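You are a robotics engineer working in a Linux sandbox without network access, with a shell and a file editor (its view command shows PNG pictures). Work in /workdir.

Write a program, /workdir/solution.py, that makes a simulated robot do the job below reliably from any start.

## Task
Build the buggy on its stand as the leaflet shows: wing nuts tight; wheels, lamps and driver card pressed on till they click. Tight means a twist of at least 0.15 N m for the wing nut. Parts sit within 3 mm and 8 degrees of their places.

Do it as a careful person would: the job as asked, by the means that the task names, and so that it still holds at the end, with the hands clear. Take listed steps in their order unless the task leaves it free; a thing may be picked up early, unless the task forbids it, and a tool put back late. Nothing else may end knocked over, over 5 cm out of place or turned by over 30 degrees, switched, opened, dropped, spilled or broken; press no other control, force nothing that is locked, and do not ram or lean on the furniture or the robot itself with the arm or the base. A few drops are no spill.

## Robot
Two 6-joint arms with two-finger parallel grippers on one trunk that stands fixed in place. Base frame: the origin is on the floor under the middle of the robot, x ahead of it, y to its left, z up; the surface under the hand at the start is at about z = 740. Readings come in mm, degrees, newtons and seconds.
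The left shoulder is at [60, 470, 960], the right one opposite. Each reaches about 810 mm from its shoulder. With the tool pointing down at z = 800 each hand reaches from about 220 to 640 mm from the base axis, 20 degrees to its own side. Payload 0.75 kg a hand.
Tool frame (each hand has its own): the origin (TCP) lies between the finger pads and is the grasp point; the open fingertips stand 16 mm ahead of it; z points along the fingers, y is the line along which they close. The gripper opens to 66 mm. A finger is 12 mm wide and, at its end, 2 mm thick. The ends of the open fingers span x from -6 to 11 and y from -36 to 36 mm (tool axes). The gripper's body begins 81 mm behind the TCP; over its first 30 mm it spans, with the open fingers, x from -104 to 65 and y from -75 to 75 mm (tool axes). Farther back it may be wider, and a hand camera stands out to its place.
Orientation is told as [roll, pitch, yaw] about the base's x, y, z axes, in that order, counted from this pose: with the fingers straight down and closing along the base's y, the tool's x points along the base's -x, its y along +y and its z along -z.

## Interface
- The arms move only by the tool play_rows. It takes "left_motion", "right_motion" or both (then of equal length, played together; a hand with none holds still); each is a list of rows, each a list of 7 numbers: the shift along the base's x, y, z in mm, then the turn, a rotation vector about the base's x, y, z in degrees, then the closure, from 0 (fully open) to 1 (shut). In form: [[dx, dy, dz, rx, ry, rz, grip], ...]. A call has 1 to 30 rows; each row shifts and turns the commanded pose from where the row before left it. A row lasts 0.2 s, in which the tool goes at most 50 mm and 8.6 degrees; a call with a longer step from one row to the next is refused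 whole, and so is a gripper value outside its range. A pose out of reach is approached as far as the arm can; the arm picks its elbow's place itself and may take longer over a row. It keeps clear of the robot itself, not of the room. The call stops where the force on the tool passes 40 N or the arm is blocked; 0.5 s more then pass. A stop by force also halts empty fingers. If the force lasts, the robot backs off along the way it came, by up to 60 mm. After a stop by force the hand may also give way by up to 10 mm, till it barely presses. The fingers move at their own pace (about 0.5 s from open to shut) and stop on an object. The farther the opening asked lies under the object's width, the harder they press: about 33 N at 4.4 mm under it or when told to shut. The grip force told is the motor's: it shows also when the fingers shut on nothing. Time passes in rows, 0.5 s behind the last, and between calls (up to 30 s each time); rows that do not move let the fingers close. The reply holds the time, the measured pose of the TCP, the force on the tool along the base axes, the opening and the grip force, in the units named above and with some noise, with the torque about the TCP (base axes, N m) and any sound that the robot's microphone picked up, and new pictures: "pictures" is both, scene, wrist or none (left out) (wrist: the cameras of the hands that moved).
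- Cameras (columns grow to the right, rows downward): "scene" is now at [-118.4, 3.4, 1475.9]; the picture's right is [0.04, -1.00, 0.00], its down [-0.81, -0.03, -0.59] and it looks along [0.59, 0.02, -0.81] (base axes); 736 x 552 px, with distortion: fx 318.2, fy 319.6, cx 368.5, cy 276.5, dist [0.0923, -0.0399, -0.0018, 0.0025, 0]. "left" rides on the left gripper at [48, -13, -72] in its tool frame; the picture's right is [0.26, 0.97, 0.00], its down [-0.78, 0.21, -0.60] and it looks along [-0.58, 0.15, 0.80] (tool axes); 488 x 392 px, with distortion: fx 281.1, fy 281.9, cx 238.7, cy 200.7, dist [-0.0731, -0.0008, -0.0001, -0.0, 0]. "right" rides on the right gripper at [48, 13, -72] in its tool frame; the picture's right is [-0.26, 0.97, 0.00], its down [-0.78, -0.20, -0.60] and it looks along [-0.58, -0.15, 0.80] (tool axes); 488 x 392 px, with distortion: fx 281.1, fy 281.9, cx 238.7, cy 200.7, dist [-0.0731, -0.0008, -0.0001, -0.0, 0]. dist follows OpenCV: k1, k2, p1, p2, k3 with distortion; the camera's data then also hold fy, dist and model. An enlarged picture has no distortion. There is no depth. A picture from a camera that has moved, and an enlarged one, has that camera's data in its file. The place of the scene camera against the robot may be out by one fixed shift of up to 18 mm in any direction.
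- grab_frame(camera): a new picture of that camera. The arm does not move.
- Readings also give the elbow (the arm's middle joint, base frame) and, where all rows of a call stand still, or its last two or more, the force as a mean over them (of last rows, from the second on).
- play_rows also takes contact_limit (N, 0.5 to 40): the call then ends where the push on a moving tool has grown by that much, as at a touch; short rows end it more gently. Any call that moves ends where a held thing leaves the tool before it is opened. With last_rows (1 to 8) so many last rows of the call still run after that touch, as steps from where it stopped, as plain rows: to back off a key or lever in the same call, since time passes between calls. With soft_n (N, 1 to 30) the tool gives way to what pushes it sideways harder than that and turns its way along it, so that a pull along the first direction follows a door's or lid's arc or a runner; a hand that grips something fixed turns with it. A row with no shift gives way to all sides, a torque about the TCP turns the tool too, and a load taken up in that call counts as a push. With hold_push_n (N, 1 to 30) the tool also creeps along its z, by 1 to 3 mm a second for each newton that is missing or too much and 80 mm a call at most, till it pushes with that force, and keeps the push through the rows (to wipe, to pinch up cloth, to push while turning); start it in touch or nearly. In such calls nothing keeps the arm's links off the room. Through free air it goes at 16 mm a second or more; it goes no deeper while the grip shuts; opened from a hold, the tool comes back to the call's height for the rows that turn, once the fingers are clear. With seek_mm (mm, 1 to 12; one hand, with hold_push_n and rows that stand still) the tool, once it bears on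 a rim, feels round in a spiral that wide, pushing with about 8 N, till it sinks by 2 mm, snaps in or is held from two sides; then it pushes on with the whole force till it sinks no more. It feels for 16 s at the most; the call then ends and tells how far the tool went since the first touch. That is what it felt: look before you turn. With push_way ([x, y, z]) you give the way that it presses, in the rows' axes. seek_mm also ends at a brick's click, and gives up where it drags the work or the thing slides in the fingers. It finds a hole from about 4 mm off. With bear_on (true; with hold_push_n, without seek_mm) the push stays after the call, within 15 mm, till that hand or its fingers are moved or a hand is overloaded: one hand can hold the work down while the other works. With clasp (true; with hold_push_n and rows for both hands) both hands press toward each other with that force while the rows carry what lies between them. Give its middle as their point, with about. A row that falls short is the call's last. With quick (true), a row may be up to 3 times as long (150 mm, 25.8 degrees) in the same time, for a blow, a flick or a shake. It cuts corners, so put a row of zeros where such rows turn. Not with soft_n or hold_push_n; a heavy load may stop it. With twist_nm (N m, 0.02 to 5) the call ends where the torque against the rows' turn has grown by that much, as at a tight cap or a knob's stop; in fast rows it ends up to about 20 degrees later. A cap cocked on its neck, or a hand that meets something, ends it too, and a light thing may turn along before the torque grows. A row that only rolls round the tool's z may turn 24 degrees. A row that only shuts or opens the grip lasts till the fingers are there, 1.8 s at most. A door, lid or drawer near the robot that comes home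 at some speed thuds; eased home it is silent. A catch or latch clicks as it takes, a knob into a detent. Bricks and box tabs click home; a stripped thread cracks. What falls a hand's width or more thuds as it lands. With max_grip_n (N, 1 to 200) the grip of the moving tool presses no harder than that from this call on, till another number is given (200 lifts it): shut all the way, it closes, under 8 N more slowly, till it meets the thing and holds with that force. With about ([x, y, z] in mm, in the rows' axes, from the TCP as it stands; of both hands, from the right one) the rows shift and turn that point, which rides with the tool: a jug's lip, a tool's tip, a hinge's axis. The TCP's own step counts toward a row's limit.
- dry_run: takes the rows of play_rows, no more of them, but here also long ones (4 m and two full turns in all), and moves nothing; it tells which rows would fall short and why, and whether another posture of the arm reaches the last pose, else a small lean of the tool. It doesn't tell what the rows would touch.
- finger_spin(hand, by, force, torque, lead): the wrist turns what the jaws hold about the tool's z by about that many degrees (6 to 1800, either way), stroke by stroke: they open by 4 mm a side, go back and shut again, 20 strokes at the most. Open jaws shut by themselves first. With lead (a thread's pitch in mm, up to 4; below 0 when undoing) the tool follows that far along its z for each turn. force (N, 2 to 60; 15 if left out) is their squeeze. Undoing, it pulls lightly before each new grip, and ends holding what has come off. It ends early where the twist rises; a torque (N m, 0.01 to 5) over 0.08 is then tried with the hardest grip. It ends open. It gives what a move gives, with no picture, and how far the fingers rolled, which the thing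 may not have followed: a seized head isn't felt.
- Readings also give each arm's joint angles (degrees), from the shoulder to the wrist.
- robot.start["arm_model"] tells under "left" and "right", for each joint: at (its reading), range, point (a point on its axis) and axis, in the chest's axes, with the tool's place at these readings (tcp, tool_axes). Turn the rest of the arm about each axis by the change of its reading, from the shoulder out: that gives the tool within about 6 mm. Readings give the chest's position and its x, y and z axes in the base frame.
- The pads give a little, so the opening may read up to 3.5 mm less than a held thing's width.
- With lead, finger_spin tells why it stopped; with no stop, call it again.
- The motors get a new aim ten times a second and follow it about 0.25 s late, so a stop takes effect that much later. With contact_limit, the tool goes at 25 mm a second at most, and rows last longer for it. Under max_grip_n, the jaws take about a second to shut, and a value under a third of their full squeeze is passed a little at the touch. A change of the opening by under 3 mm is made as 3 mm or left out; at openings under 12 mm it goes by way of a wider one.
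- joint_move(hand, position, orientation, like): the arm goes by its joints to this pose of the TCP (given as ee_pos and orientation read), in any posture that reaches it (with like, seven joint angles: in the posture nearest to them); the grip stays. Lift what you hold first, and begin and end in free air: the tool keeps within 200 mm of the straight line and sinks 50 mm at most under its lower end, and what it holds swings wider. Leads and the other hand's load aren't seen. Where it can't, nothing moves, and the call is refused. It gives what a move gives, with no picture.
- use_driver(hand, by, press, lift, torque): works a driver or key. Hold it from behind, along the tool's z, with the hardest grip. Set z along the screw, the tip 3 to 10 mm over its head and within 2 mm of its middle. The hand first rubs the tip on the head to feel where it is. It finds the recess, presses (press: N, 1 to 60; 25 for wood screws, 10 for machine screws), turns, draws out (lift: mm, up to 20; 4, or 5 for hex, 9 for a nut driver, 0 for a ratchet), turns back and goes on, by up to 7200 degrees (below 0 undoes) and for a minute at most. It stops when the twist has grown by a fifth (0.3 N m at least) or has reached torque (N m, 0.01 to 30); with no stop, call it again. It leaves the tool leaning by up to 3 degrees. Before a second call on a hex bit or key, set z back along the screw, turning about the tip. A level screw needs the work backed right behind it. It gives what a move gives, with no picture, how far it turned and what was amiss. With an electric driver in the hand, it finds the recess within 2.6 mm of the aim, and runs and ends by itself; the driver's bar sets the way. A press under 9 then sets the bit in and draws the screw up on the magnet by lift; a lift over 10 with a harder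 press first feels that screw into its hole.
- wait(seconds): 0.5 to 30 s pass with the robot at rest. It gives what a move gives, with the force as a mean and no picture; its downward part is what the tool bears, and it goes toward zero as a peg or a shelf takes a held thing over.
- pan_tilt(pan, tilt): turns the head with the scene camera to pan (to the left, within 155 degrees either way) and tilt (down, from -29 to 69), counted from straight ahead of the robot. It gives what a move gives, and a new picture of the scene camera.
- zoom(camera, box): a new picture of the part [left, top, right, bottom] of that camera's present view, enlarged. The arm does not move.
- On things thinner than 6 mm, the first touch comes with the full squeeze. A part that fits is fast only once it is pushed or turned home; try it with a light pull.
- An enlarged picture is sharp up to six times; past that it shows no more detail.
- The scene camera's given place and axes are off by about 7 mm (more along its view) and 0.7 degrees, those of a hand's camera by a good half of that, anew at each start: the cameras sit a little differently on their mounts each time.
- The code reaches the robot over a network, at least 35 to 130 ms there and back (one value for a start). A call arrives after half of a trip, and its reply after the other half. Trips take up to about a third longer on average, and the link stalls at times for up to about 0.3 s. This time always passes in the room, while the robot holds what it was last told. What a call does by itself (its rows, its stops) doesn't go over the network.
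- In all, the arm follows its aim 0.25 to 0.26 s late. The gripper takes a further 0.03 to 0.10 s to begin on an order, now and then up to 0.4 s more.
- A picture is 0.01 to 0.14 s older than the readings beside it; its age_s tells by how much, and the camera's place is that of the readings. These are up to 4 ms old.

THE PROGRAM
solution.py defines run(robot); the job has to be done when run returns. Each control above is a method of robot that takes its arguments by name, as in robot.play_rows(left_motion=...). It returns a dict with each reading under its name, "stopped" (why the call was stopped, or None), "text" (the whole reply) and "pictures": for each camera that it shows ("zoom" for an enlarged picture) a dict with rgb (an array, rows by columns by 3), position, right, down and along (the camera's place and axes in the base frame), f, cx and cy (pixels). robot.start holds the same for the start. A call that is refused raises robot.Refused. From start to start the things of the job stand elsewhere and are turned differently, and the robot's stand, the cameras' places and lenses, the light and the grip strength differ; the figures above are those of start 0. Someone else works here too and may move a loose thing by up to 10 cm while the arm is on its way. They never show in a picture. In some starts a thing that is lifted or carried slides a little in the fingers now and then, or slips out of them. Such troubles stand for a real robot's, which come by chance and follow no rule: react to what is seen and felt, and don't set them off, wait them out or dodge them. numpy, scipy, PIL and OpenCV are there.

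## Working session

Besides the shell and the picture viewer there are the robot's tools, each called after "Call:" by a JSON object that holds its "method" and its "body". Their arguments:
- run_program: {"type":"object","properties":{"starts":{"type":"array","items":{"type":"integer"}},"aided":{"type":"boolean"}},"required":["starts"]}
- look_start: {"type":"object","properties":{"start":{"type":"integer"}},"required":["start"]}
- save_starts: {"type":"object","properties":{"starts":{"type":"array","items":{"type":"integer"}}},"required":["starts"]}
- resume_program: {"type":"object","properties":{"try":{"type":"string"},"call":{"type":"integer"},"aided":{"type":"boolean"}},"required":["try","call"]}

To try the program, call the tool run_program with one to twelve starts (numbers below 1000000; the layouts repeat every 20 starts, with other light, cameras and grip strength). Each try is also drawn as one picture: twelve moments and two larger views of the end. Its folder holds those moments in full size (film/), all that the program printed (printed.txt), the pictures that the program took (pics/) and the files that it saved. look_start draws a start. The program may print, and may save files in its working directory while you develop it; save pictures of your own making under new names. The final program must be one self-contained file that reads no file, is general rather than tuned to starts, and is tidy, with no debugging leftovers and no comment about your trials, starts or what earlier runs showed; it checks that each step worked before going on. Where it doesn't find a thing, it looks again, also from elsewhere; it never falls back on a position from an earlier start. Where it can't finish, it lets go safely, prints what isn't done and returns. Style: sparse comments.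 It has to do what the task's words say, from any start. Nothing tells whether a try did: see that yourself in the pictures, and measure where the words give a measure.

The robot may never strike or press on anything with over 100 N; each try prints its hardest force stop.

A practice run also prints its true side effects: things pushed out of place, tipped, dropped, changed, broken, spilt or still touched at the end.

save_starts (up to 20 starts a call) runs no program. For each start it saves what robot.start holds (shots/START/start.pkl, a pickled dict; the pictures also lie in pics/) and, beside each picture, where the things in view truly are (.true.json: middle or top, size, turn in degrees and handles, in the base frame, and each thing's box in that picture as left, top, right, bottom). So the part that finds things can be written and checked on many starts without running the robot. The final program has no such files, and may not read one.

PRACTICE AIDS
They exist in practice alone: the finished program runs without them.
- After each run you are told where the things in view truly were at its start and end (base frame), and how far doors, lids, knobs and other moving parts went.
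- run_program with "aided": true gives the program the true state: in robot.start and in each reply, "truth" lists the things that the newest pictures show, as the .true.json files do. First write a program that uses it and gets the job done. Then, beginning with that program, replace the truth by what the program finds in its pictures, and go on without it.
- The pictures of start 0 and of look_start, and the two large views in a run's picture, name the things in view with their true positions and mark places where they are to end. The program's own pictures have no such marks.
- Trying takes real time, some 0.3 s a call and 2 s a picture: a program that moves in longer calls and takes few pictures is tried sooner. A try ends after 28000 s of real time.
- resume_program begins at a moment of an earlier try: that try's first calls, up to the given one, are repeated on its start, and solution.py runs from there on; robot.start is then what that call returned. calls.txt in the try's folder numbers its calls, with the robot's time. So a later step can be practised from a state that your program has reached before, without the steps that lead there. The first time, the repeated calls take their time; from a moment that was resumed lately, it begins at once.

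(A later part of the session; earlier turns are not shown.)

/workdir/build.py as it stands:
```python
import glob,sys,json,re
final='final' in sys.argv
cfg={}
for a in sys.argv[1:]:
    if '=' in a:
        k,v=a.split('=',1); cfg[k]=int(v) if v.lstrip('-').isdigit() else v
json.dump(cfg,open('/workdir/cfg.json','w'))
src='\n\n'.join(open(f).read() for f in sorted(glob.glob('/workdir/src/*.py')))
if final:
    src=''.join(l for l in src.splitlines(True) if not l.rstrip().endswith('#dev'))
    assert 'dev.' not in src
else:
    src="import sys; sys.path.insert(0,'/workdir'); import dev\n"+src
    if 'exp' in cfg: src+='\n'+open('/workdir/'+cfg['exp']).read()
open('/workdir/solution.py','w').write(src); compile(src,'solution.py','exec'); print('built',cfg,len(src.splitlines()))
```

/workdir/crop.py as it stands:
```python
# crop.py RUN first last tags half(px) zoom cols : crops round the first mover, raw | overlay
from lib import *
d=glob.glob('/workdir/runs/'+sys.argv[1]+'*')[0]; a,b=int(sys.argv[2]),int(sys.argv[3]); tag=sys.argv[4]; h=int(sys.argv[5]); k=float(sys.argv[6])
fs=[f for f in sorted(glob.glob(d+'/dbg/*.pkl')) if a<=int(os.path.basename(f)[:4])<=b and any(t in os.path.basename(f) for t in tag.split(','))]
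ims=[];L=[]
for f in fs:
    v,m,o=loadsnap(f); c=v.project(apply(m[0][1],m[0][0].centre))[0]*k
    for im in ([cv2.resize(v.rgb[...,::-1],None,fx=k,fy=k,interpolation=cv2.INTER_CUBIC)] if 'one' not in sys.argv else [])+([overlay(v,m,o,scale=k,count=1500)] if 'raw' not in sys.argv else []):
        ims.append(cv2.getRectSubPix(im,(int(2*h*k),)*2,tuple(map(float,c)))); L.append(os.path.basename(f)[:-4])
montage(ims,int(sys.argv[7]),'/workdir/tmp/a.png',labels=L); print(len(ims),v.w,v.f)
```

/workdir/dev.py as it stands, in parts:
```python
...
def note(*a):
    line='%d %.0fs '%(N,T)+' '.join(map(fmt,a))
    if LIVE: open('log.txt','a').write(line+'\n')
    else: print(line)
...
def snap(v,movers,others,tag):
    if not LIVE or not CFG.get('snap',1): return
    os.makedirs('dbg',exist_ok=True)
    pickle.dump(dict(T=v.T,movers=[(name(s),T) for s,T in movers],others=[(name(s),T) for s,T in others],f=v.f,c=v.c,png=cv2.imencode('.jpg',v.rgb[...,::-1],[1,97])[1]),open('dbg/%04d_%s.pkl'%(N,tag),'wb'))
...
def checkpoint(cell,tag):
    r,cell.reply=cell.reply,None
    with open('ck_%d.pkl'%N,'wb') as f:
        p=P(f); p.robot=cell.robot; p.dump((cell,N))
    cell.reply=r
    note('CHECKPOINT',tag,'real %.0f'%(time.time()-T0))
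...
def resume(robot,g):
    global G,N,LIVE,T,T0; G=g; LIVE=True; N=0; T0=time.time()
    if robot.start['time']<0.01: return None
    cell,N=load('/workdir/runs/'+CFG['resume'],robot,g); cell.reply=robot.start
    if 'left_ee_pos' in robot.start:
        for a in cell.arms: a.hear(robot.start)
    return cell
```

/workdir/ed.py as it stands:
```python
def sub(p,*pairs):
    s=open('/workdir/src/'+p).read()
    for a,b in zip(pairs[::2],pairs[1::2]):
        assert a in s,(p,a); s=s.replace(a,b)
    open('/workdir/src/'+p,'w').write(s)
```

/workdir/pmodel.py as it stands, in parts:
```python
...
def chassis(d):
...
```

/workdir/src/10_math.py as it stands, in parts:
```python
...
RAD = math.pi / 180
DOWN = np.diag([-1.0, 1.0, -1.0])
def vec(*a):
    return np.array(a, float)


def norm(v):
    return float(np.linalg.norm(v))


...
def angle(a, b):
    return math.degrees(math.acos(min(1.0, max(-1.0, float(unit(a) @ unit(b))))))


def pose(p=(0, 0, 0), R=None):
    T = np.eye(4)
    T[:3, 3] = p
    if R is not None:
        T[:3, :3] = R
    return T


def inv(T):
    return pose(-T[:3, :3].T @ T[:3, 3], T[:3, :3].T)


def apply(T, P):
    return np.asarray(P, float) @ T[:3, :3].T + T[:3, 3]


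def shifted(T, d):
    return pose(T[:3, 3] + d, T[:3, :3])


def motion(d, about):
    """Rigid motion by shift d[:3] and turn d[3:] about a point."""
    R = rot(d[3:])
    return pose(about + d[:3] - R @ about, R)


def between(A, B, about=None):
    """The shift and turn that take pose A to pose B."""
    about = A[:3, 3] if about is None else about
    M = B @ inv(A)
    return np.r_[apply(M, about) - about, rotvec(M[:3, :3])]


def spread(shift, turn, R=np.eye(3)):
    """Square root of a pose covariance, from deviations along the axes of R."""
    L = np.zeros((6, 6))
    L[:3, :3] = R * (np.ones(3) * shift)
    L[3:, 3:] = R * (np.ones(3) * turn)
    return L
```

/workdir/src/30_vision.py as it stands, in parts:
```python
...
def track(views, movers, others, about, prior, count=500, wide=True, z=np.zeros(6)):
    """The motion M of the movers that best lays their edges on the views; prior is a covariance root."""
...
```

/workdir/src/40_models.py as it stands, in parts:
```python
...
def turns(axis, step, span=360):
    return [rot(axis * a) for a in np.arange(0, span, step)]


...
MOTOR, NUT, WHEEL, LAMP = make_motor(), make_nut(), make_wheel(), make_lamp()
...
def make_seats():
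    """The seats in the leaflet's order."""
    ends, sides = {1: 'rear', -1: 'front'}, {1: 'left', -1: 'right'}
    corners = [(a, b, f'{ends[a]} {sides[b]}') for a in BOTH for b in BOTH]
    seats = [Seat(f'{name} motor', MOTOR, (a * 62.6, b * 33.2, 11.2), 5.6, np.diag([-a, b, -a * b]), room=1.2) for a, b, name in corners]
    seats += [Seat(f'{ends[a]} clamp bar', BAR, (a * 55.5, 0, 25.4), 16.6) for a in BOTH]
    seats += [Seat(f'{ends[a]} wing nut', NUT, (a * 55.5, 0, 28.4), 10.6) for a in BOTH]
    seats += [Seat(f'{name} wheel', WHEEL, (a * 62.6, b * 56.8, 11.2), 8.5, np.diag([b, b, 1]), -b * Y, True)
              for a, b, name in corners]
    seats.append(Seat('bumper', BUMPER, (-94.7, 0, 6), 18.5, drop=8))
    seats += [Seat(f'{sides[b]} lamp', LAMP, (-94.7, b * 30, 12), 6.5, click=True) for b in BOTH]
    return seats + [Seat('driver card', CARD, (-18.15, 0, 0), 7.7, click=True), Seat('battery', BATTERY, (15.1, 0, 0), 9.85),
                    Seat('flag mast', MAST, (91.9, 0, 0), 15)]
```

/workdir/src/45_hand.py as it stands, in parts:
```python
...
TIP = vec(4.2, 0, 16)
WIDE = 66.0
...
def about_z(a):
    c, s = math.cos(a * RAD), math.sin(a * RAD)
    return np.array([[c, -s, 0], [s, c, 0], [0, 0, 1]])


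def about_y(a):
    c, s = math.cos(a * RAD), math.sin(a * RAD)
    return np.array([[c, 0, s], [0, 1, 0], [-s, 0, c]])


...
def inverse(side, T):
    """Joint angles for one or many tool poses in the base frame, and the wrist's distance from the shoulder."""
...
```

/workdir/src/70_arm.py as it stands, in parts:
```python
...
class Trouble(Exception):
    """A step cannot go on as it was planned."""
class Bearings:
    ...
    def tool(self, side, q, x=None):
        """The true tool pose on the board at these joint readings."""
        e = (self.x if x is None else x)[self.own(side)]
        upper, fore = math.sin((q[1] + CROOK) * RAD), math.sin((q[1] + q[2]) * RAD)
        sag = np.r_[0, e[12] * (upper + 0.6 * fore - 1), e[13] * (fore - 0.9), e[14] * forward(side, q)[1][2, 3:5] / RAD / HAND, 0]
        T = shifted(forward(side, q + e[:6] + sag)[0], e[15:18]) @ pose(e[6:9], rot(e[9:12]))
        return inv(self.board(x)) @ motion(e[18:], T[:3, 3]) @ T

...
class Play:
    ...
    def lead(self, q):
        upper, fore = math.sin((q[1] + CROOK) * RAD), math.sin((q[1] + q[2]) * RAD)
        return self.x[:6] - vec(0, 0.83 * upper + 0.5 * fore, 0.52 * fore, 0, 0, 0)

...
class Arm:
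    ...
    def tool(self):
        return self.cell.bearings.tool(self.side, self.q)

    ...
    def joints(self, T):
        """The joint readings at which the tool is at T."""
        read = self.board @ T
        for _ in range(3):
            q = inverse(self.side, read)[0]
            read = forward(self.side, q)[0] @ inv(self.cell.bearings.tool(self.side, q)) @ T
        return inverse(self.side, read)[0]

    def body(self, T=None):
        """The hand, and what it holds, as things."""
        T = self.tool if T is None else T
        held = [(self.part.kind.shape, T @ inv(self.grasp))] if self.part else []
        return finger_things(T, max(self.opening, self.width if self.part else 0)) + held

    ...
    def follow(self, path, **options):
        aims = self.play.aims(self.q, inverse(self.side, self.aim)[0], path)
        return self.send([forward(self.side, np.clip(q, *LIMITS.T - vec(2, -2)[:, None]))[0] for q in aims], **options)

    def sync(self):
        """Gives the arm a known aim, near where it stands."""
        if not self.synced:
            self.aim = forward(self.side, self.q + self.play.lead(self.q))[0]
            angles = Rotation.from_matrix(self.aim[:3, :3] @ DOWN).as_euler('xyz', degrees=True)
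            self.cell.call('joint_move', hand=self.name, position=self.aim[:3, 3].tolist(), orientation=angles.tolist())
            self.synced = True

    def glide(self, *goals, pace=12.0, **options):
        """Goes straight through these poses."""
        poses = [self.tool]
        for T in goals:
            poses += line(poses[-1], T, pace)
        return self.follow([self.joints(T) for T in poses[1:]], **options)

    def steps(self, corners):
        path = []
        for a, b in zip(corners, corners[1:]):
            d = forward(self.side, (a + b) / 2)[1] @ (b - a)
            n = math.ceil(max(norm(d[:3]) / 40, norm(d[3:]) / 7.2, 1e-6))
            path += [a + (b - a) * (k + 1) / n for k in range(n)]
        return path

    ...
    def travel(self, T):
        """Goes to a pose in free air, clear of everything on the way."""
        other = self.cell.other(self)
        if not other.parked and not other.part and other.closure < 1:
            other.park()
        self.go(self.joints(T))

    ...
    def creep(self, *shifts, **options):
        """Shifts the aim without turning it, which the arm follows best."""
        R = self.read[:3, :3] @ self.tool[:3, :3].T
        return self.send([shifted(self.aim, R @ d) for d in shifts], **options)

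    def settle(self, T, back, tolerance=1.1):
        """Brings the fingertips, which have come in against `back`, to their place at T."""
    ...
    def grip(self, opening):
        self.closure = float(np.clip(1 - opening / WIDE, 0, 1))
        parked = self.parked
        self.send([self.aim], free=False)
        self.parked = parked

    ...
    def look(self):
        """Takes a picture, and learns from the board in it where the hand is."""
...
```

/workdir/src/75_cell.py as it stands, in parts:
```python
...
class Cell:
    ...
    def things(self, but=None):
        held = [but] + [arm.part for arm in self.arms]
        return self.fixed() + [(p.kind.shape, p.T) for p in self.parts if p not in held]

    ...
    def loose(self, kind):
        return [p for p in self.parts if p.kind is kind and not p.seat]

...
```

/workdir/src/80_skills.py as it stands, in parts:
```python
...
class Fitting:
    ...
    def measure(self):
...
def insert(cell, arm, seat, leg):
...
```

```bash
cd /workdir; cat > e6.py <<'EOF'
def run(robot):
    cell=dev.resume(robot,globals()); arm,f=cell.arm,cell.f; way=-Z
    def tell(): dev.note('TEXT',[l for l in cell.reply['text'].split('\n') if not l.startswith(('left_','right','chest','head','time','left joint'))],'M',arm.moment*100,'F',arm.force,'gap',(inverse(1,arm.aim)[0]-arm.q-arm.play.lead(arm.q)),'q5',arm.q[5],'w',arm.opening)
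    part=arm.part
    arm.creep(way*2); f.measure(); tell()
    arm.creep(way*2); f.measure(); tell()
    grasp=arm.grasp
    part.T=arm.load; arm.grip(40); arm.part=None; arm.glide(shifted(arm.tool,Z*14))
    def see():
        view=arm.look(); fit=track([view],[(NUT.shape,part.T)],cell.things(part)+arm.body(),part.T[:3,3],spread(1,(2,2,12)),300); part.T=fit.M@part.T
        L=inv(cell.chassis)@part.T
        dev.note('nut',L[:3,3],'yaw',math.atan2(L[1,0],L[0,0])/RAD,'tilt',angle(L[:3,2],Z),fit.quality); dev.snap(view,[(NUT.shape,part.T)],cell.things(part)+arm.body(),'placed')
    see()
    for stroke in range(8):
        axis=cell.chassis@cell.seats[7].T
        yaw=math.atan2(part.T[1,0],part.T[0,0])/RAD+180
        part.T=pose((axis[0,3],axis[1,3],part.T[2,3]),about_z(yaw))
        G=pose(vec(0,0,4.5)-DOWN@(TIP-Z*0.5),DOWN)
        if abs(G[0,0]-grasp[0,0])>1: G=pose(R=about_z(180))@G
        T=part.T@G
        q=arm.joints(shifted(T,Z*14)); dev.note('goal q',q,arm.q)
        arm.follow(arm.steps([arm.q,q])); see()
        T=pose((axis[0,3],axis[1,3],part.T[2,3]),about_z(math.atan2(part.T[1,0],part.T[0,0])/RAD))@G
        arm.glide(shifted(T,Z*5),shifted(T,Z*1.5),pace=4); arm.settle(T,Z); dev.note('off',between(T,arm.tool)); arm.grip(0); tell()
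        tight=False
        for k in range(6):
            s=arm.glide(*[motion(vec(0,0,-0.5*(k+i/4+.25)/6,0,0,-30*(k+i/4+.25)),part.T[:3,3])@T for i in range(4)],free=False); tell()
            if abs((inverse(1,arm.aim)[0]-arm.q)[5])>2: tight=True; break
        part.T=motion(vec(0,0,0,0,0,between(T,arm.tool)[5]),part.T[:3,3])@part.T
        arm.grip(40); arm.glide(shifted(arm.tool,Z*14)); see()
        dev.checkpoint(cell,'stroke')
        if tight: break
EOF
python build.py exp=e6.py resume=024_start12/ck_240.pkl
```

```text
built {'exp': 'e6.py', 'resume': '024_start12/ck_240.pkl'} 1841
```

Call:
{"method": "resume_program", "body": {"try": "024_start12", "call": 240}}

```text
start 12: the program ran to its end; ended at 511 s after 124 calls; force stops 0; side effects: none; picture: runs/025_start12/film.png
truly, at the start (base frame, mm): yellow drive motor middle [355.0, 282.0, 760.0], turned 0.0 degrees; yellow drive motor middle [485.0, 282.0, 760.0], turned 180.0 degrees; yellow drive motor middle [355.0, -182.0, 760.0], turned 0.0 degrees; yellow drive motor middle [485.0, -182.0, 760.0], turned -180.0 degrees; teal clamp bar middle [407.0, 390.0, 760.0], turned -90.0 degrees; teal clamp bar middle [459.0, 390.0, 760.0], turned -90.0 degrees; grey bumper middle [479.0, 467.0, 755.0], turned 180.0 degrees; block battery middle [409.0, -246.0, 773.0], turned 46.0 degrees; flag mast middle [530.0, -303.0, 801.0], turned -90.0 degrees; red wheel middle [313.0, 184.0, 775.0], turned 0.0 degrees; red wheel middle [403.0, 184.0, 775.0], turned -180.0 degrees; red wheel middle [313.0, -84.0, 775.0], turned 0.0 degrees; red wheel middle [403.0, -84.0, 775.0], turned 180.0 degrees; wing nut middle [371.0, 399.0, 755.0], turned -50.0 degrees; amber lamp middle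 [373.0, -368.0, 756.0], turned -81.0 degrees; wing nut middle [307.0, 403.0, 755.0], turned -132.0 degrees
truly, at the end (base frame, mm): yellow drive motor middle [395.0, 90.0, 781.0], turned -1.0 degrees; yellow drive motor middle [478.0, 88.0, 781.0], turned 179.0 degrees; yellow drive motor middle [393.0, 10.0, 781.0], turned -2.0 degrees; yellow drive motor middle [476.0, 9.0, 781.0], turned 179.0 degrees; teal clamp bar middle [380.0, 51.0, 795.0], turned 89.0 degrees; teal clamp bar middle [490.0, 48.0, 795.0], turned -91.0 degrees; grey bumper middle [479.0, 467.0, 755.0], turned 180.0 degrees; block battery middle [409.0, -246.0, 773.0], turned 46.0 degrees; flag mast middle [530.0, -303.0, 801.0], turned -90.0 degrees; red wheel middle [314.0, 184.0, 775.0], turned 0.0 degrees; red wheel middle [404.0, 184.0, 775.0], turned -180.0 degrees; red wheel middle [314.0, -84.0, 775.0], turned 0.0 degrees; red wheel middle [404.0, -84.0, 775.0], turned -180.0 degrees; wing nut middle [372.0, 399.0, 755.0], turned -50.0 degrees; amber lamp middle [373.0, -368.0, 756.0], turned -81.0 degrees; wing nut middle [380.0, 50.0, 807.0], turned -154.0 degrees
```

```bash
cd /workdir; grep -v -e ' look ' -e ' chassis ' -e ' load ' -e CHECKP runs/025_start12/log.txt | sed -e 's/TEXT \[\]//' | cut -c1-190 | head -75
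```

```text
242 304s    seen aside [-0.1 0.0 0.0] h [-7.0] turn [1.2 0.1 0.0] F [3.7 -6.6 6.7]
242 304s  M [18.0 20.0 21.0] F [3.7 -6.6 6.7] gap [0.0 0.2 0.6 -0.7 -1.1 -0.1] q5 -104.26 w 10.40
244 305s    seen aside [-0.1 -0.1 0.0] h [-7.1] turn [1.0 0.3 0.0] F [2.8 -4.6 9.5]
244 305s  M [24.0 28.0 19.0] F [2.8 -4.6 9.5] gap [0.0 0.3 0.8 -0.6 -1.3 -0.1] q5 -104.26 w 10.40
247 307s nut [-55.3 -0.1 32.7] yaw -160.38 tilt 0.69 0.63
247 307s goal q [52.0 44.1 65.2 -0.2 72.4 75.1] [53.1 46.3 61.9 -1.4 75.1 -104.2]
249 313s nut [-55.1 -0.4 32.5] yaw 18.77 tilt 1.88 0.74
251 316s off [-0.2 -0.7 -0.2 -0.2 -0.3 0.2]
252 316s  M [6.0 10.0 5.0] F [-0.6 -0.7 4.7] gap [-0.3 0.8 0.1 0.1 0.2 -0.5] q5 74.41 w 10.40
253 319s  M [-7.0 9.0 20.0] F [-8.6 9.7 1.5] gap [0.3 1.1 -1.2 -0.2 0.8 -0.5] q5 44.60 w 10.40
254 321s  M [16.0 10.0 16.0] F [-1.5 1.4 3.0] gap [0.2 0.9 -0.9 -0.1 0.4 -0.4] q5 14.91 w 10.40
255 323s  M [-4.0 17.0 21.0] F [9.5 -11.1 -1.7] gap [0.2 -0.5 -0.2 -0.1 0.3 -0.5] q5 -14.52 w 10.40
256 326s  M [16.0 7.0 14.0] F [8.3 -12.0 -1.3] gap [0.3 -0.6 -0.2 -0.2 0.4 -0.2] q5 -44.54 w 10.40
257 328s  M [12.0 -7.0 12.0] F [8.0 -11.3 -2.9] gap [0.3 -0.5 -0.3 -0.1 0.3 -0.3] q5 -74.40 w 10.40
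258 330s  M [10.0 14.0 17.0] F [8.8 -12.6 -1.2] gap [-0.1 -0.6 -0.1 -0.2 0.4 -0.4] q5 -104.40 w 10.40
261 332s nut [-55.4 0.2 32.2] yaw -159.65 tilt 0.81 0.61
261 332s goal q [52.0 44.0 65.5 -0.2 72.1 75.8] [52.9 42.7 68.5 -0.6 69.9 -105.0]
263 338s nut [-55.4 -0.3 32.3] yaw 19.31 tilt 1.62 0.74
265 341s off [-0.4 0.5 0.9 -0.2 -0.1 0.2]
266 342s  M [-9.0 -15.0 -4.0] F [-9.1 10.4 1.8] gap [-0.3 0.9 -0.7 -0.0 0.3 0.1] q5 75.05 w 10.40
267 344s  M [22.0 11.0 13.0] F [0.2 -0.3 4.2] gap [0.2 0.9 -0.7 -0.1 0.2 -0.4] q5 45.21 w 10.40
268 346s  M [24.0 18.0 13.0] F [0.4 -1.2 5.4] gap [0.2 1.0 -0.7 0.0 0.3 -0.7] q5 15.89 w 10.40
269 348s  M [13.0 14.0 20.0] F [8.4 -11.5 0.0] gap [0.3 -0.2 -0.6 -0.2 0.7 -0.5] q5 -13.93 w 10.40
270 350s  M [2.0 13.0 18.0] F [5.3 -8.2 -2.5] gap [0.3 -0.3 -0.3 -0.2 0.2 -0.6] q5 -43.55 w 10.40
271 353s  M [13.0 -2.0 11.0] F [8.9 -10.4 -1.4] gap [0.4 -0.5 0.0 -0.0 -0.0 -0.3] q5 -73.70 w 10.40
272 355s  M [23.0 1.0 13.0] F [8.3 -12.7 -1.6] gap [-0.1 -0.7 0.4 -0.0 -0.2 -0.2] q5 -103.94 w 10.40
275 357s nut [-55.4 0.0 31.2] yaw -159.24 tilt 0.74 0.60
275 357s goal q [52.0 44.1 65.5 -0.2 72.0 76.1] [52.9 42.9 68.1 -0.6 69.5 -104.1]
277 363s nut [-55.4 -0.0 31.7] yaw 20.07 tilt 0.67 0.74
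279 365s off [0.5 0.4 0.4 -0.4 -0.4 0.1]
280 366s  M [1.0 17.0 9.0] F [-0.5 -0.5 4.6] gap [-0.2 1.0 -0.1 -0.1 0.4 -0.3] q5 75.31 w 10.40
281 369s  M [-19.0 1.0 15.0] F [-8.8 11.6 1.4] gap [0.3 0.9 -0.7 -0.0 0.1 -0.8] q5 46.09 w 10.40
282 371s  M [22.0 5.0 14.0] F [-4.5 2.4 2.7] gap [0.2 0.8 -0.6 -0.1 0.2 -0.4] q5 16.22 w 10.40
283 373s  M [14.0 16.0 19.0] F [8.9 -12.0 -2.2] gap [0.3 -0.5 -0.2 -0.2 0.5 -0.5] q5 -13.32 w 10.40
284 375s  M [11.0 15.0 13.0] F [8.6 -12.3 -2.8] gap [0.3 -0.5 -0.2 -0.2 0.3 -0.3] q5 -43.19 w 10.40
285 378s  M [-1.0 -15.0 8.0] F [6.4 -8.2 -3.8] gap [0.4 -0.6 0.1 -0.1 0.0 -0.0] q5 -73.34 w 10.40
286 380s  M [6.0 13.0 19.0] F [7.2 -11.9 -2.6] gap [-0.1 -0.8 0.5 -0.2 -0.3 -0.2] q5 -103.24 w 10.40
289 382s nut [-55.2 0.3 31.1] yaw -158.59 tilt 0.65 0.63
289 382s goal q [52.0 44.0 65.8 -0.2 71.7 76.8] [52.9 43.0 68.0 -0.7 69.6 -103.2]
291 388s nut [-55.2 -0.1 31.5] yaw 20.61 tilt 1.87 0.72
296 393s off [-0.1 0.9 1.3 0.3 0.2 0.2]
297 394s  M [14.0 4.0 8.0] F [8.9 -10.3 -0.3] gap [0.3 -0.7 0.5 -0.0 -0.2 -0.2] q5 76.02 w 10.40
298 396s  M [-9.0 14.0 15.0] F [-6.3 8.1 1.7] gap [0.2 0.8 -0.2 0.1 -0.1 -0.9] q5 46.83 w 10.40
299 398s  M [-16.0 12.0 19.0] F [-2.2 2.0 2.4] gap [0.2 0.9 -0.3 0.0 0.1 -0.7] q5 16.99 w 10.40
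300 400s  M [9.0 16.0 19.0] F [9.2 -11.8 -0.5] gap [0.3 -0.5 0.1 -0.2 0.1 -0.3] q5 -12.94 w 10.40
301 403s  M [10.0 15.0 13.0] F [8.2 -10.2 -0.4] gap [0.3 -0.3 -0.2 -0.3 0.3 -0.6] q5 -42.39 w 10.40
302 405s  M [-4.0 -17.0 13.0] F [5.2 -8.2 0.5] gap [0.4 -0.6 0.3 -0.3 -0.1 -0.1] q5 -72.75 w 10.40
303 407s  M [14.0 15.0 18.0] F [7.0 -10.4 0.3] gap [-0.1 -0.8 0.7 -0.3 -0.6 -0.4] q5 -102.59 w 10.40
306 409s nut [-55.3 0.2 30.9] yaw -158.20 tilt 0.85 0.61
306 409s goal q [52.0 44.2 65.3 -0.2 72.1 77.2] [53.0 42.8 67.8 -0.3 69.9 -103.3]
308 415s nut [-55.4 -0.3 31.1] yaw 21.06 tilt 1.57 0.73
311 418s off [0.2 -0.8 -0.6 0.2 -0.1 0.0]
312 419s  M [17.0 7.0 12.0] F [4.8 -7.9 5.2] gap [-0.3 0.7 0.3 0.2 -0.0 -0.4] q5 76.50 w 10.40
313 422s  M [14.0 7.0 17.0] F [-4.7 6.2 1.6] gap [0.2 0.6 -0.5 -0.1 0.1 -0.4] q5 46.76 w 10.40
314 424s  M [3.0 5.0 21.0] F [-5.3 8.6 -0.4] gap [0.3 0.6 -0.7 -0.2 0.1 -0.3] q5 17.10 w 10.40
315 426s  M [11.0 7.0 17.0] F [10.1 -12.5 -2.6] gap [0.4 -0.6 0.0 -0.3 0.1 -0.5] q5 -12.34 w 10.40
316 428s  M [19.0 0.0 12.0] F [10.9 -13.6 -5.6] gap [0.4 -0.8 -0.0 -0.2 0.2 -0.3] q5 -42.18 w 10.40
317 430s  M [20.0 -5.0 11.0] F [10.7 -11.4 -4.5] gap [0.4 -0.8 0.2 -0.3 -0.1 -0.1] q5 -72.28 w 10.40
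318 433s  M [-1.0 2.0 18.0] F [5.3 -9.5 -4.1] gap [0.0 -1.1 0.7 -0.4 -0.6 -0.4] q5 -102.03 w 10.40
321 435s nut [-55.2 0.1 30.8] yaw -156.46 tilt 0.76 0.61
321 435s goal q [52.1 43.8 66.2 -0.3 71.4 79.1] [52.9 43.5 66.9 -0.3 71.0 -102.3]
323 441s nut [-55.5 -0.3 30.7] yaw 22.73 tilt 1.70 0.72
325 443s off [-0.2 -0.4 0.5 0.2 0.2 -0.0]
326 444s  M [-10.0 -5.0 3.0] F [-5.3 4.3 3.8] gap [-0.3 0.6 0.8 0.0 -0.5 -0.3] q5 78.09 w 10.40
327 446s  M [6.0 10.0 16.0] F [-2.3 2.8 2.8] gap [0.2 0.7 -0.2 0.1 -0.1 -0.9] q5 48.99 w 10.40
328 449s  M [20.0 9.0 16.0] F [-2.8 5.4 5.6] gap [0.3 0.7 -0.2 -0.1 -0.1 -0.7] q5 19.14 w 10.40
329 451s  M [10.0 19.0 18.0] F [9.2 -12.0 -1.9] gap [0.4 -0.5 -0.0 -0.3 0.2 -0.7] q5 -10.38 w 10.40
330 453s  M [-3.0 -1.0 18.0] F [6.5 -8.9 -2.0] gap [0.4 -0.9 0.6 -0.2 -0.5 -0.9] q5 -39.89 w 10.40
331 455s  M [-3.0 4.0 23.0] F [5.1 -6.2 -2.4] gap [0.5 -0.8 0.5 -0.2 -0.4 -0.5] q5 -70.13 w 10.40
332 458s  M [-3.0 -16.0 14.0] F [4.0 -6.3 -5.3] gap [0.0 -0.9 0.6 -0.4 -0.4 -0.3] q5 -100.44 w 10.40
335 460s nut [-55.3 0.1 30.2] yaw -155.62 tilt 0.67 0.62
335 460s goal q [52.0 44.0 65.8 -0.2 71.6 79.8] [53.0 43.3 67.4 -0.4 70.2 -100.5]
337 466s nut [-55.6 -0.4 30.5] yaw 23.94 tilt 0.84 0.72
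340 469s off [1.1 -0.0 -0.1 0.0 0.1 0.0]
341 470s  M [-13.0 2.0 -11.0] F [3.6 -3.7 0.0] gap [0.4 -1.0 0.8 0.0 -0.5 0.5] q5 79.20 w 10.40
```

```bash
cd /workdir; grep -e ' nut ' -e STOP runs/025_start12/log.txt | cut -c1-190 | tail -5;  grep -v -e ' look ' -e ' chassis ' -e ' load ' -e CHECKP runs/025_start12/log.txt | sed -e 's/TEXT \[\]//' | cut -c1-190 | tail -12; python crop.py 025 240 400 placed 60 3 6 raw; cat runs/025_start12/printed.txt | tail
```

```text
335 460s nut [-55.3 0.1 30.2] yaw -155.62 tilt 0.67 0.62
337 466s nut [-55.6 -0.4 30.5] yaw 23.94 tilt 0.84 0.72
350 486s nut [-55.1 0.5 30.4] yaw -154.67 tilt 0.73 0.65
352 492s nut [-55.6 -0.2 30.0] yaw 24.91 tilt 0.87 0.76
364 511s nut [-54.9 0.6 29.7] yaw -152.98 tilt 1.11 0.64
350 486s nut [-55.1 0.5 30.4] yaw -154.67 tilt 0.73 0.65
350 486s goal q [52.0 43.8 66.2 -0.2 71.4 80.7] [53.1 43.3 67.5 -0.7 70.5 -99.3]
352 492s nut [-55.6 -0.2 30.0] yaw 24.91 tilt 0.87 0.76
354 494s off [0.3 -0.1 0.3 -0.0 -0.0 0.1]
355 495s  M [-29.0 -7.0 -9.0] F [-5.9 6.7 2.2] gap [-0.2 0.6 0.5 0.1 -0.4 0.1] q5 80.48 w 10.40
356 497s  M [-2.0 6.0 17.0] F [-7.5 8.7 0.8] gap [0.3 0.6 -0.4 0.2 -0.1 -0.9] q5 51.08 w 10.40
357 500s  M [-22.0 6.0 21.0] F [-4.2 5.3 0.7] gap [0.3 0.6 -0.4 -0.0 0.0 -0.9] q5 21.46 w 10.40
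358 502s  M [-1.0 7.0 19.0] F [6.9 -8.2 -2.8] gap [0.3 -0.9 0.5 -0.1 -0.3 -0.6] q5 -8.36 w 10.40
359 504s  M [10.0 12.0 19.0] F [8.8 -12.8 -2.3] gap [0.4 -0.8 0.2 -0.3 0.0 -0.7] q5 -37.89 w 10.40
360 506s  M [19.0 -7.0 14.0] F [8.1 -10.6 -4.8] gap [0.5 -0.6 0.1 -0.3 -0.1 -0.2] q5 -68.24 w 10.40
361 509s  M [-4.0 -15.0 8.0] F [8.7 -11.9 -4.0] gap [0.0 -1.1 0.8 -0.3 -0.8 -0.4] q5 -98.14 w 10.40
364 511s nut [-54.9 0.6 29.7] yaw -152.98 tilt 1.11 0.64
17 488 246.9
```

View /workdir/tmp/a.png

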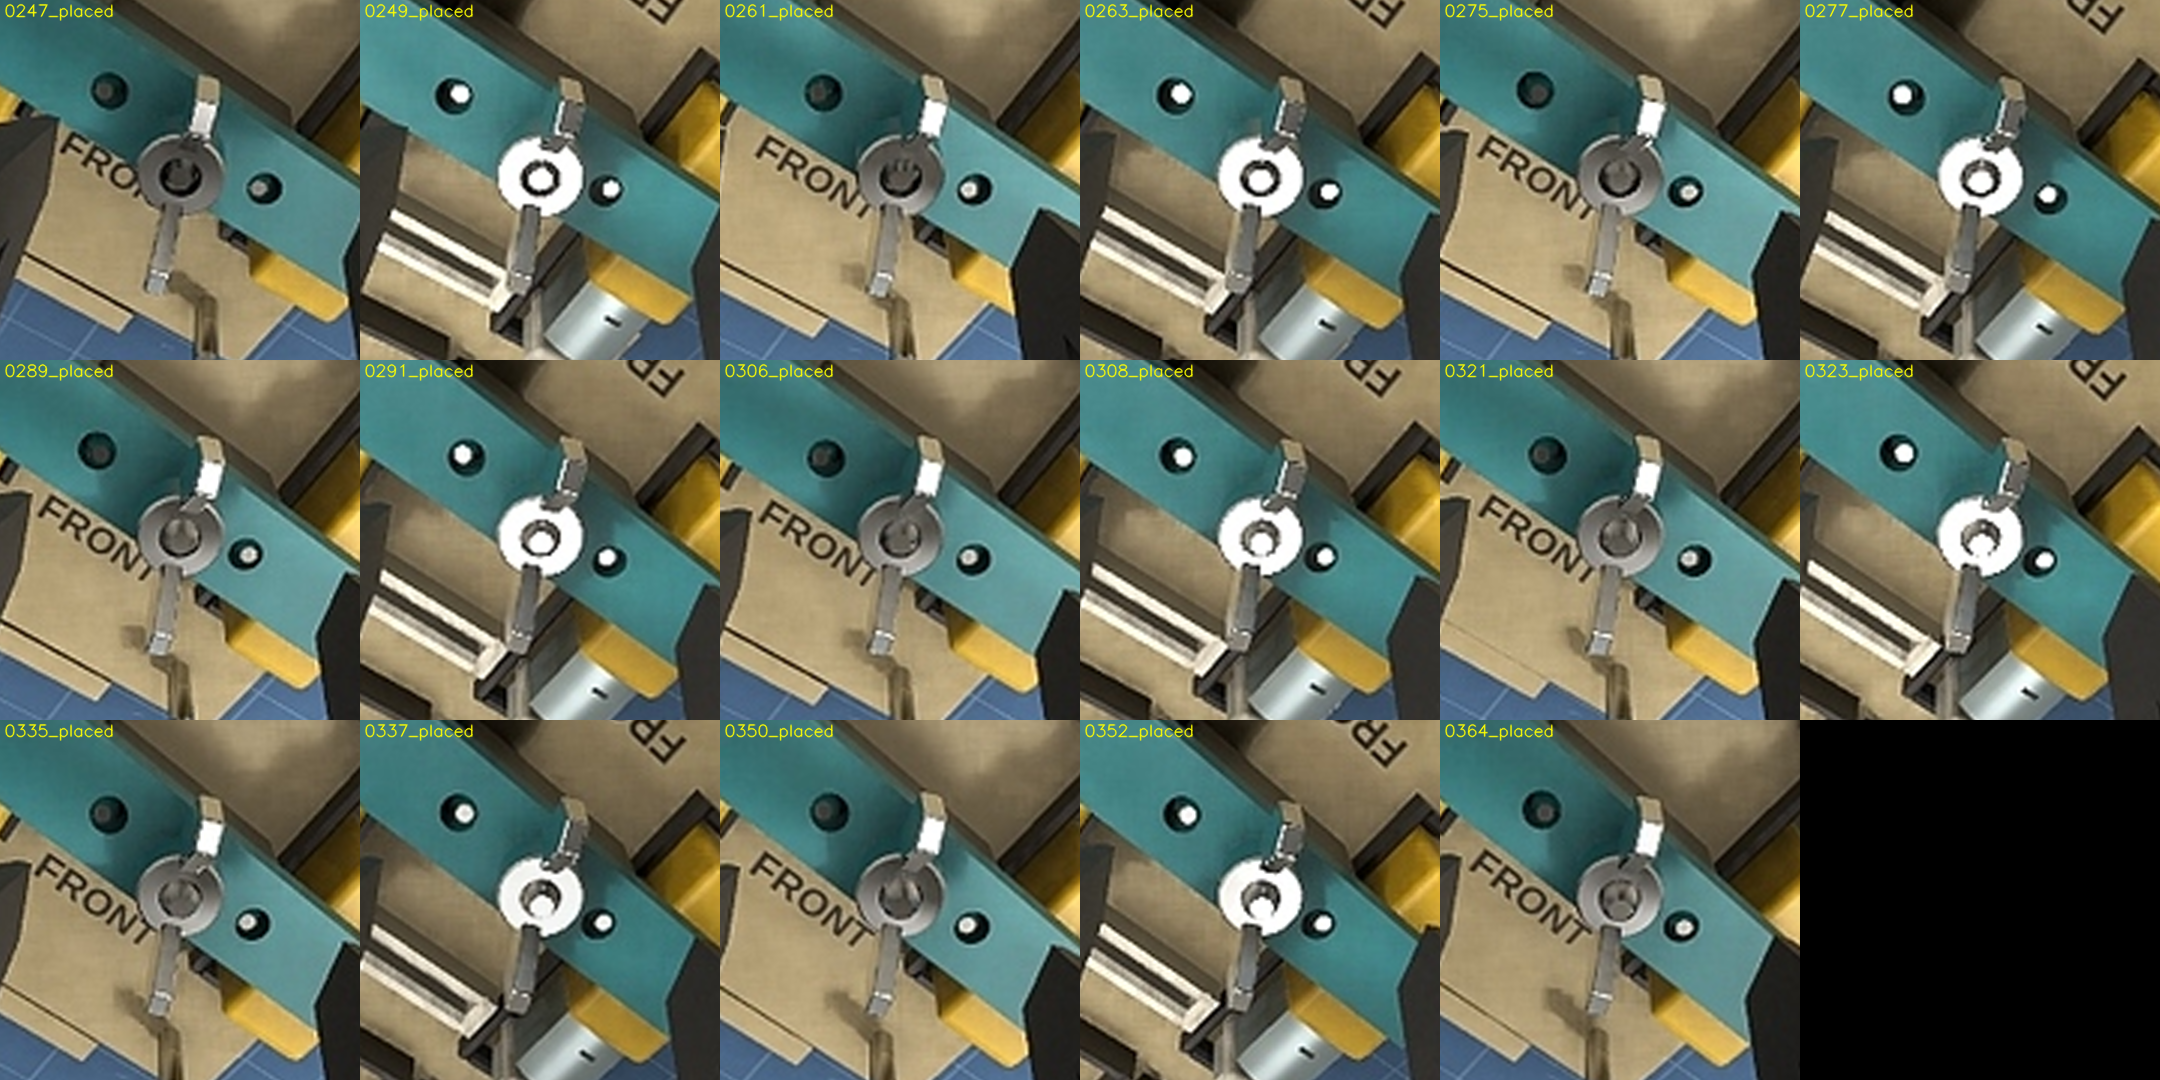

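```bash
cd /workdir; cat > e7.py <<'EOF'
def run(robot):
    cell=dev.resume(robot,globals()); arm,f=cell.arm,cell.f; way=-Z
    def tell(): dev.note('TEXT',[l for l in cell.reply['text'].split('\n') if not l.startswith(('left_','right','chest','head','time','left joint'))],'M',arm.moment*100,'F',arm.force,'gap',(inverse(1,arm.aim)[0]-arm.q-arm.play.lead(arm.q)),'q5',arm.q[5],'w',arm.opening)
    part=min(cell.loose(NUT),key=lambda p:norm(p.T[:2,3]))
    grasp=arm.grasp
    def see():
        view=arm.look(); fit=track([view],[(NUT.shape,part.T)],cell.things(part)+arm.body(),part.T[:3,3],spread(1,(2,2,12)),300); part.T=fit.M@part.T
        L=inv(cell.chassis)@part.T
        dev.note('nut',L[:3,3],'yaw',math.atan2(L[1,0],L[0,0])/RAD,'tilt',angle(L[:3,2],Z),fit.quality); dev.snap(view,[(NUT.shape,part.T)],cell.things(part)+arm.body(),'placed')
    for stroke in range(8):
        axis=cell.chassis@cell.seats[7].T
        yaw=math.atan2(part.T[1,0],part.T[0,0])/RAD+180
        part.T=pose((axis[0,3],axis[1,3],part.T[2,3]),about_z(yaw))
        G=pose(vec(0,0,4.5)-DOWN@(TIP-Z*0.5),DOWN)
        if abs(G[0,0]-grasp[0,0])>1: G=pose(R=about_z(180))@G
        T=part.T@G
        q=arm.joints(shifted(T,Z*14))
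        arm.follow(arm.steps([arm.q,q])); see()
        T=pose((axis[0,3],axis[1,3],part.T[2,3]),about_z(math.atan2(part.T[1,0],part.T[0,0])/RAD))@G
        arm.glide(shifted(T,Z*5),shifted(T,Z*1.5),pace=4); arm.settle(T,Z); arm.grip(0); tell()
        dev.checkpoint(cell,'gripped')
        tight=False
        for k in range(18):
            s=arm.glide(*[motion(vec(0,0,-0.4*(k+i/2+.5)/18,0,0,-10*(k+i/2+.5)),part.T[:3,3])@T for i in range(2)],free=False); tell()
            if abs((inverse(1,arm.aim)[0]-arm.q)[5])>2.2 or s: tight=True; break
        part.T=motion(vec(0,0,0,0,0,between(T,arm.tool)[5]),part.T[:3,3])@part.T
        arm.grip(40); arm.glide(shifted(arm.tool,Z*14)); see()
        dev.checkpoint(cell,'stroke')
        if tight: break
EOF
python build.py exp=e7.py resume=025_start12/ck_364.pkl
```

```text
built {'exp': 'e7.py', 'resume': '025_start12/ck_364.pkl'} 1838
```

Call:
{"method": "resume_program", "body": {"try": "025_start12", "call": 364}}

```text
start 12: the program ran to its end; ended at 686 s after 151 calls; force stops 0; side effects: none; picture: runs/026_start12/film.png
truly, at the start (base frame, mm): yellow drive motor middle [355.0, 282.0, 760.0], turned 0.0 degrees; yellow drive motor middle [485.0, 282.0, 760.0], turned 180.0 degrees; yellow drive motor middle [355.0, -182.0, 760.0], turned 0.0 degrees; yellow drive motor middle [485.0, -182.0, 760.0], turned -180.0 degrees; teal clamp bar middle [407.0, 390.0, 760.0], turned -90.0 degrees; teal clamp bar middle [459.0, 390.0, 760.0], turned -90.0 degrees; grey bumper middle [479.0, 467.0, 755.0], turned 180.0 degrees; block battery middle [409.0, -246.0, 773.0], turned 46.0 degrees; flag mast middle [530.0, -303.0, 801.0], turned -90.0 degrees; red wheel middle [313.0, 184.0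, 775.0], turned 0.0 degrees; red wheel middle [403.0, 184.0, 775.0], turned -180.0 degrees; red wheel middle [313.0, -84.0, 775.0], turned 0.0 degrees; red wheel middle [403.0, -84.0, 775.0], turned 180.0 degrees; wing nut middle [371.0, 399.0, 755.0], turned -50.0 degrees; amber lamp middle [373.0, -368.0, 756.0], turned -81.0 degrees; wing nut middle [307.0, 403.0, 755.0], turned -132.0 degrees
truly, at the end (base frame, mm): yellow drive motor middle [395.0, 90.0, 782.0], turned -2.0 degrees; yellow drive motor middle [478.0, 88.0, 782.0], turned 178.0 degrees; yellow drive motor middle [392.0, 11.0, 781.0], turned -2.0 degrees; yellow drive motor middle [476.0, 9.0, 781.0], turned 178.0 degrees; teal clamp bar middle [380.0, 50.0, 795.0], turned 86.0 degrees; teal clamp bar middle [490.0, 48.0, 795.0], turned -91.0 degrees; grey bumper middle [479.0, 467.0, 755.0], turned 179.0 degrees; block battery middle [409.0, -246.0, 773.0], turned 46.0 degrees; flag mast middle [530.0, -303.0, 801.0], turned -90.0 degrees; red wheel middle [314.0, 184.0, 775.0], turned 0.0 degrees; red wheel middle [404.0, 184.0, 775.0], turned 180.0 degrees; red wheel middle [314.0, -84.0, 775.0], turned 0.0 degrees; red wheel middle [404.0, -84.0, 775.0], turned 180.0 degrees; wing nut middle [371.0, 399.0, 755.0], turned -50.0 degrees; amber lamp middle [373.0, -368.0, 756.0], turned -81.0 degrees; wing nut middle [380.0, 51.0, 806.0], turned 65.0 degrees
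```

```bash
cd /workdir; grep -e ' nut ' -e STOP -e CHECK runs/026_start12/log.txt | cut -c1-190 | tail -25;  grep -v -e ' look ' -e ' chassis ' -e ' load ' -e CHECKP runs/026_start12/log.txt | sed -e 's/TEXT \[\]//' | cut -c1-190 | tail -24
```

```text
366 517s nut [-55.6 0.1 29.6] yaw 25.91 tilt 1.40 0.74
372 523s CHECKPOINT gripped real 16
393 543s nut [-55.0 1.0 29.0] yaw -152.45 tilt 1.03 0.67
393 543s CHECKPOINT stroke real 91
395 549s nut [-55.6 0.9 29.3] yaw 27.38 tilt 1.40 0.72
401 555s CHECKPOINT gripped real 107
422 575s nut [-54.7 1.2 28.9] yaw -150.19 tilt 1.81 0.64
422 575s CHECKPOINT stroke real 180
424 581s nut [-55.9 0.9 29.4] yaw 29.30 tilt 0.60 0.72
427 585s CHECKPOINT gripped real 194
448 606s nut [-55.1 1.4 28.2] yaw -149.03 tilt 1.25 0.68
448 606s CHECKPOINT stroke real 265
450 612s nut [-55.7 1.1 28.6] yaw 30.44 tilt 1.10 0.72
453 615s CHECKPOINT gripped real 280
474 636s nut [-54.9 2.0 27.9] yaw -147.09 tilt 1.86 0.70
474 636s CHECKPOINT stroke real 357
476 642s nut [-55.6 1.4 28.4] yaw 32.53 tilt 0.75 0.72
482 648s CHECKPOINT gripped real 374
503 670s nut [-55.3 1.7 27.2] yaw -124.34 tilt 0.88 0.62
503 670s CHECKPOINT stroke real 456
505 677s nut [-55.5 1.1 29.5] yaw 68.55 tilt 0.67 0.68
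508 680s CHECKPOINT gripped real 468
515 686s nut [-55.3 1.0 29.0] yaw 58.70 tilt 4.57 0.70
515 686s CHECKPOINT stroke real 489
485 651s  M [-16.0 1.0 32.0] F [-9.5 12.3 3.2] gap [0.4 0.7 -0.2 0.0 -0.3 -0.8] q5 58.64 w 10.40
486 652s  M [6.0 16.0 26.0] F [7.8 -10.2 0.4] gap [0.5 -0.3 -0.1 -0.0 0.1 -0.8] q5 48.77 w 10.80
487 653s  M [-12.0 -7.0 18.0] F [-4.4 5.3 -0.3] gap [0.5 0.0 -0.2 -0.1 0.0 -0.5] q5 38.61 w 10.80
488 654s  M [9.0 6.0 27.0] F [-1.2 0.7 2.2] gap [0.5 0.6 -0.3 -0.3 -0.1 -0.5] q5 28.72 w 10.80
489 655s  M [-22.0 0.0 34.0] F [-9.9 11.4 3.5] gap [0.5 0.7 -0.2 -0.3 -0.3 -0.9] q5 19.22 w 10.80
490 656s  M [-30.0 12.0 44.0] F [6.6 -7.5 0.1] gap [0.6 -0.7 0.5 -0.3 -0.2 -0.9] q5 9.35 w 10.80
491 657s  M [-26.0 19.0 46.0] F [6.1 -8.2 -0.5] gap [0.6 -0.6 0.2 -0.5 0.2 -0.9] q5 -0.49 w 10.80
492 658s  M [-11.0 18.0 52.0] F [-5.4 7.7 2.0] gap [0.6 0.5 -0.0 -0.5 -0.2 -1.1] q5 -10.10 w 10.80
493 660s  M [0.0 29.0 53.0] F [9.9 -12.9 -0.2] gap [0.6 -0.6 0.2 -0.7 0.3 -1.0] q5 -20.09 w 11.20
494 661s  M [-16.0 34.0 70.0] F [2.0 -2.7 4.2] gap [0.7 0.6 0.2 -0.8 0.1 -1.3] q5 -29.76 w 11.20
495 662s  M [4.0 31.0 71.0] F [8.1 -12.1 -0.2] gap [0.7 -0.5 0.4 -0.7 0.1 -1.3] q5 -39.68 w 11.20
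496 663s  M [20.0 28.0 78.0] F [8.7 -13.5 -0.7] gap [0.6 -0.7 0.4 -0.7 0.2 -1.5] q5 -49.44 w 11.20
497 664s  M [21.0 28.0 88.0] F [9.9 -13.4 -0.4] gap [0.6 -0.6 0.1 -0.7 0.6 -1.6] q5 -59.34 w 11.60
498 666s  M [14.0 16.0 94.0] F [6.6 -10.2 3.8] gap [0.6 0.5 0.4 -0.8 0.2 -1.8] q5 -69.19 w 11.60
499 667s  M [24.0 28.0 111.0] F [11.1 -15.5 0.3] gap [0.5 -0.5 0.1 -0.8 0.6 -2.0] q5 -78.95 w 12.00
500 668s  M [-27.0 7.0 114.0] F [-2.0 0.5 0.1] gap [0.4 0.3 0.4 -0.8 0.2 -2.2] q5 -88.85 w 12.00
503 670s nut [-55.3 1.7 27.2] yaw -124.34 tilt 0.88 0.62
505 677s nut [-55.5 1.1 29.5] yaw 68.55 tilt 0.67 0.68
508 680s  M [16.0 1.0 13.0] F [10.1 -11.7 0.9] gap [0.3 -0.9 0.4 0.0 -0.1 -0.6] q5 124.13 w 10.40
509 681s  M [-4.0 -15.0 24.0] F [-8.7 10.3 0.5] gap [0.1 0.5 -0.2 -0.1 -0.2 -0.6] q5 114.07 w 10.80
510 682s  M [-12.0 -13.0 24.0] F [-8.2 10.6 0.1] gap [0.3 0.2 -0.3 0.1 0.0 -0.9] q5 104.42 w 10.80
511 683s  M [-13.0 -39.0 49.0] F [-11.0 12.2 0.8] gap [0.3 0.2 0.4 0.1 -0.8 -1.3] q5 94.78 w 10.80
512 684s  M [22.0 -16.0 118.0] F [-1.0 -1.9 -0.3] gap [0.3 -0.1 -0.1 -0.0 -0.4 -2.5] q5 86.12 w 12.00
515 686s nut [-55.3 1.0 29.0] yaw 58.70 tilt 4.57 0.70
```

```bash
cd /workdir
cat > src/82_screw.py <<'EOF'
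# ---------------------------------------------------------------- wing nuts

class Spanner:
    """Turns a wing nut with the fingers as an open fork, which leans no more than the arm's reach demands."""
    GAP, END = 16.0, 160.0

    def __init__(self, cell, seat):
        self.cell, self.seat, self.nut = cell, seat, seat.part
        for self.lean in range(dev.CFG.get('lean', 0), 50):
            for self.arm in cell.arms:
                towards = self.nut.T[:3, 3] - apply(inv(self.arm.board), vec(60, 470 * self.arm.side, 960))
                self.R = about_z(math.atan2(towards[1], towards[0]) / RAD) @ about_y(-self.lean) @ DOWN
                if inverse(self.arm.side, self.arm.board @ self.at(90))[1] < 589:
                    return
        raise Trouble(f'the {seat.name} is out of reach')

    @property
    def height(self):
        return self.nut.T[2, 3] - (self.cell.chassis @ self.seat.T)[2, 3]

    def at(self, roll, lift=0.0):
        R = self.R @ about_z(roll)
        up = max(np.clip(self.height, 0, 6) + 4, 1.5 + 10.3 * math.sin(self.lean * RAD))
        return pose((self.cell.chassis @ self.seat.T)[:3, 3] + Z * (up + lift) - R @ TIP, R)

    def wings(self):
        """The least roll at which the fork lies along the wings."""
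        u = self.R.T @ self.nut.T[:3, 0]
        return (math.atan2(u[1], u[0]) / RAD + self.END) % 180 - self.END

    def measure(self):
        cell, arm, nut = self.cell, self.arm, self.nut
        view, fits = arm.look(), []
        for turn in (0, 30, -30, 60, -60, 90):
            T = pose((*(cell.chassis @ self.seat.T)[:2, 3], nut.T[2, 3]), about_z(turn + math.atan2(nut.T[1, 0], nut.T[0, 0]) / RAD))
            fit = track([view], [(NUT.shape, T)], cell.things(nut) + arm.body(), T[:3, 3], spread((0.7, 0.7, 1.5), (1.5, 1.5, 12)), 300)
            fits.append((fit.quality, turn, fit.M @ T))
            if fit.quality > 0.62:
                break
        quality, turn, T = max(fits)
        dev.note('nut', (inv(cell.chassis) @ T)[:3, 3], 'turned', between(nut.T, T)[5], 'tilt', angle(T[:3, 2], Z), quality, len(fits))  #dev
        dev.snap(view, [(NUT.shape, T)], cell.things(nut) + arm.body(), 'nut')  #dev
        if quality < 0.45:
            raise Trouble(f'the {self.seat.name} is not on its stud')
        nut.T = T

    def hover(self, roll):
        arm = self.arm
        arm.closure = 1 - self.GAP / WIDE
        arm.follow(arm.steps([arm.q, arm.joints(self.at(roll, 17))]))

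    def stroke(self, twist):
        """Turns the nut as far as the wrist goes. Returns whether it resisted."""
        arm, start = self.arm, self.wings()
        arm.glide(self.at(start, 17), self.at(start, 5), self.at(start), pace=5)
        dev.note('fork off', between(self.at(start), arm.tool), 'w', arm.opening)  #dev
        rolls = np.linspace(start, self.END, int((self.END - start) / 7.5) + 2)[1:]
        stopped = arm.follow([arm.joints(self.at(r)) for r in rolls], free=False, twist_nm=twist)
        x = self.R.T @ arm.tool[:3, 0]
        end = math.atan2(x[1], x[0]) / RAD
        dev.note('rolled', start, end, 'off', between(self.at(end), arm.tool), 'M', arm.moment * 100, arm.moment @ arm.read[:3, 2], 'F', arm.force, 'w', arm.opening)  #dev
        arm.follow([arm.joints(self.at(end - 7 * k)) for k in (1, 2, 3)] + [arm.joints(self.at(end - 21, h)) for h in (5, 11, 17)], free=False)
        self.nut.T = self.nut.T @ pose(R=about_z(-max(0, end - start - 42)))
        return bool(stopped)

    def tighten(self):
        arm = self.arm
        arm.closure = 1 - self.GAP / WIDE
        arm.travel(self.at(self.wings(), 25))
        self.measure()
        for _ in range(22):
            stopped = self.stroke(0.3)
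            arm.sync()
            self.hover(self.wings())
            self.measure()
            dev.checkpoint(self.cell, 'stroke')  #dev
            if stopped:
                return
EOF
python ed.py 2>/dev/null; cat ed.py; python - <<'EOF'
import sys; sys.path.insert(0,'/workdir')
from ed import sub
sub('src/40_models.py',"(a * 55.5, 0, 28.4), 10.6)","(a * 55.5, 0, 28.4), 10.6, drop=6)")
EOF
cat > e8.py <<'EOF'
def run(robot):
    cell=dev.resume(robot,globals()); arm=cell.arm; seat=cell.seats[7]
    insert(cell,arm,seat,cell.leg); dev.checkpoint(cell,'on')
    Spanner(cell,seat).tighten()
EOF
python build.py exp=e8.py resume=023_start12/ck_204.pkl lean=22
```

```text
def sub(p,*pairs):
    s=open('/workdir/src/'+p).read()
    for a,b in zip(pairs[::2],pairs[1::2]):
        assert a in s,(p,a); s=s.replace(a,b)
    open('/workdir/src/'+p,'w').write(s)
built {'exp': 'e8.py', 'resume': '023_start12/ck_204.pkl', 'lean': 22} 1893Traceback (most recent call last):
  File "<stdin>", line 3, in <module>
  File "/workdir/ed.py", line 2, in sub
    s=open('/workdir/src/'+p).read()
      ~~~~^^^^^^^^^^^^^^^^^^^
FileNotFoundError: [Errno 2] No such file or directory: '/workdir/src/src/40_models.py'
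```

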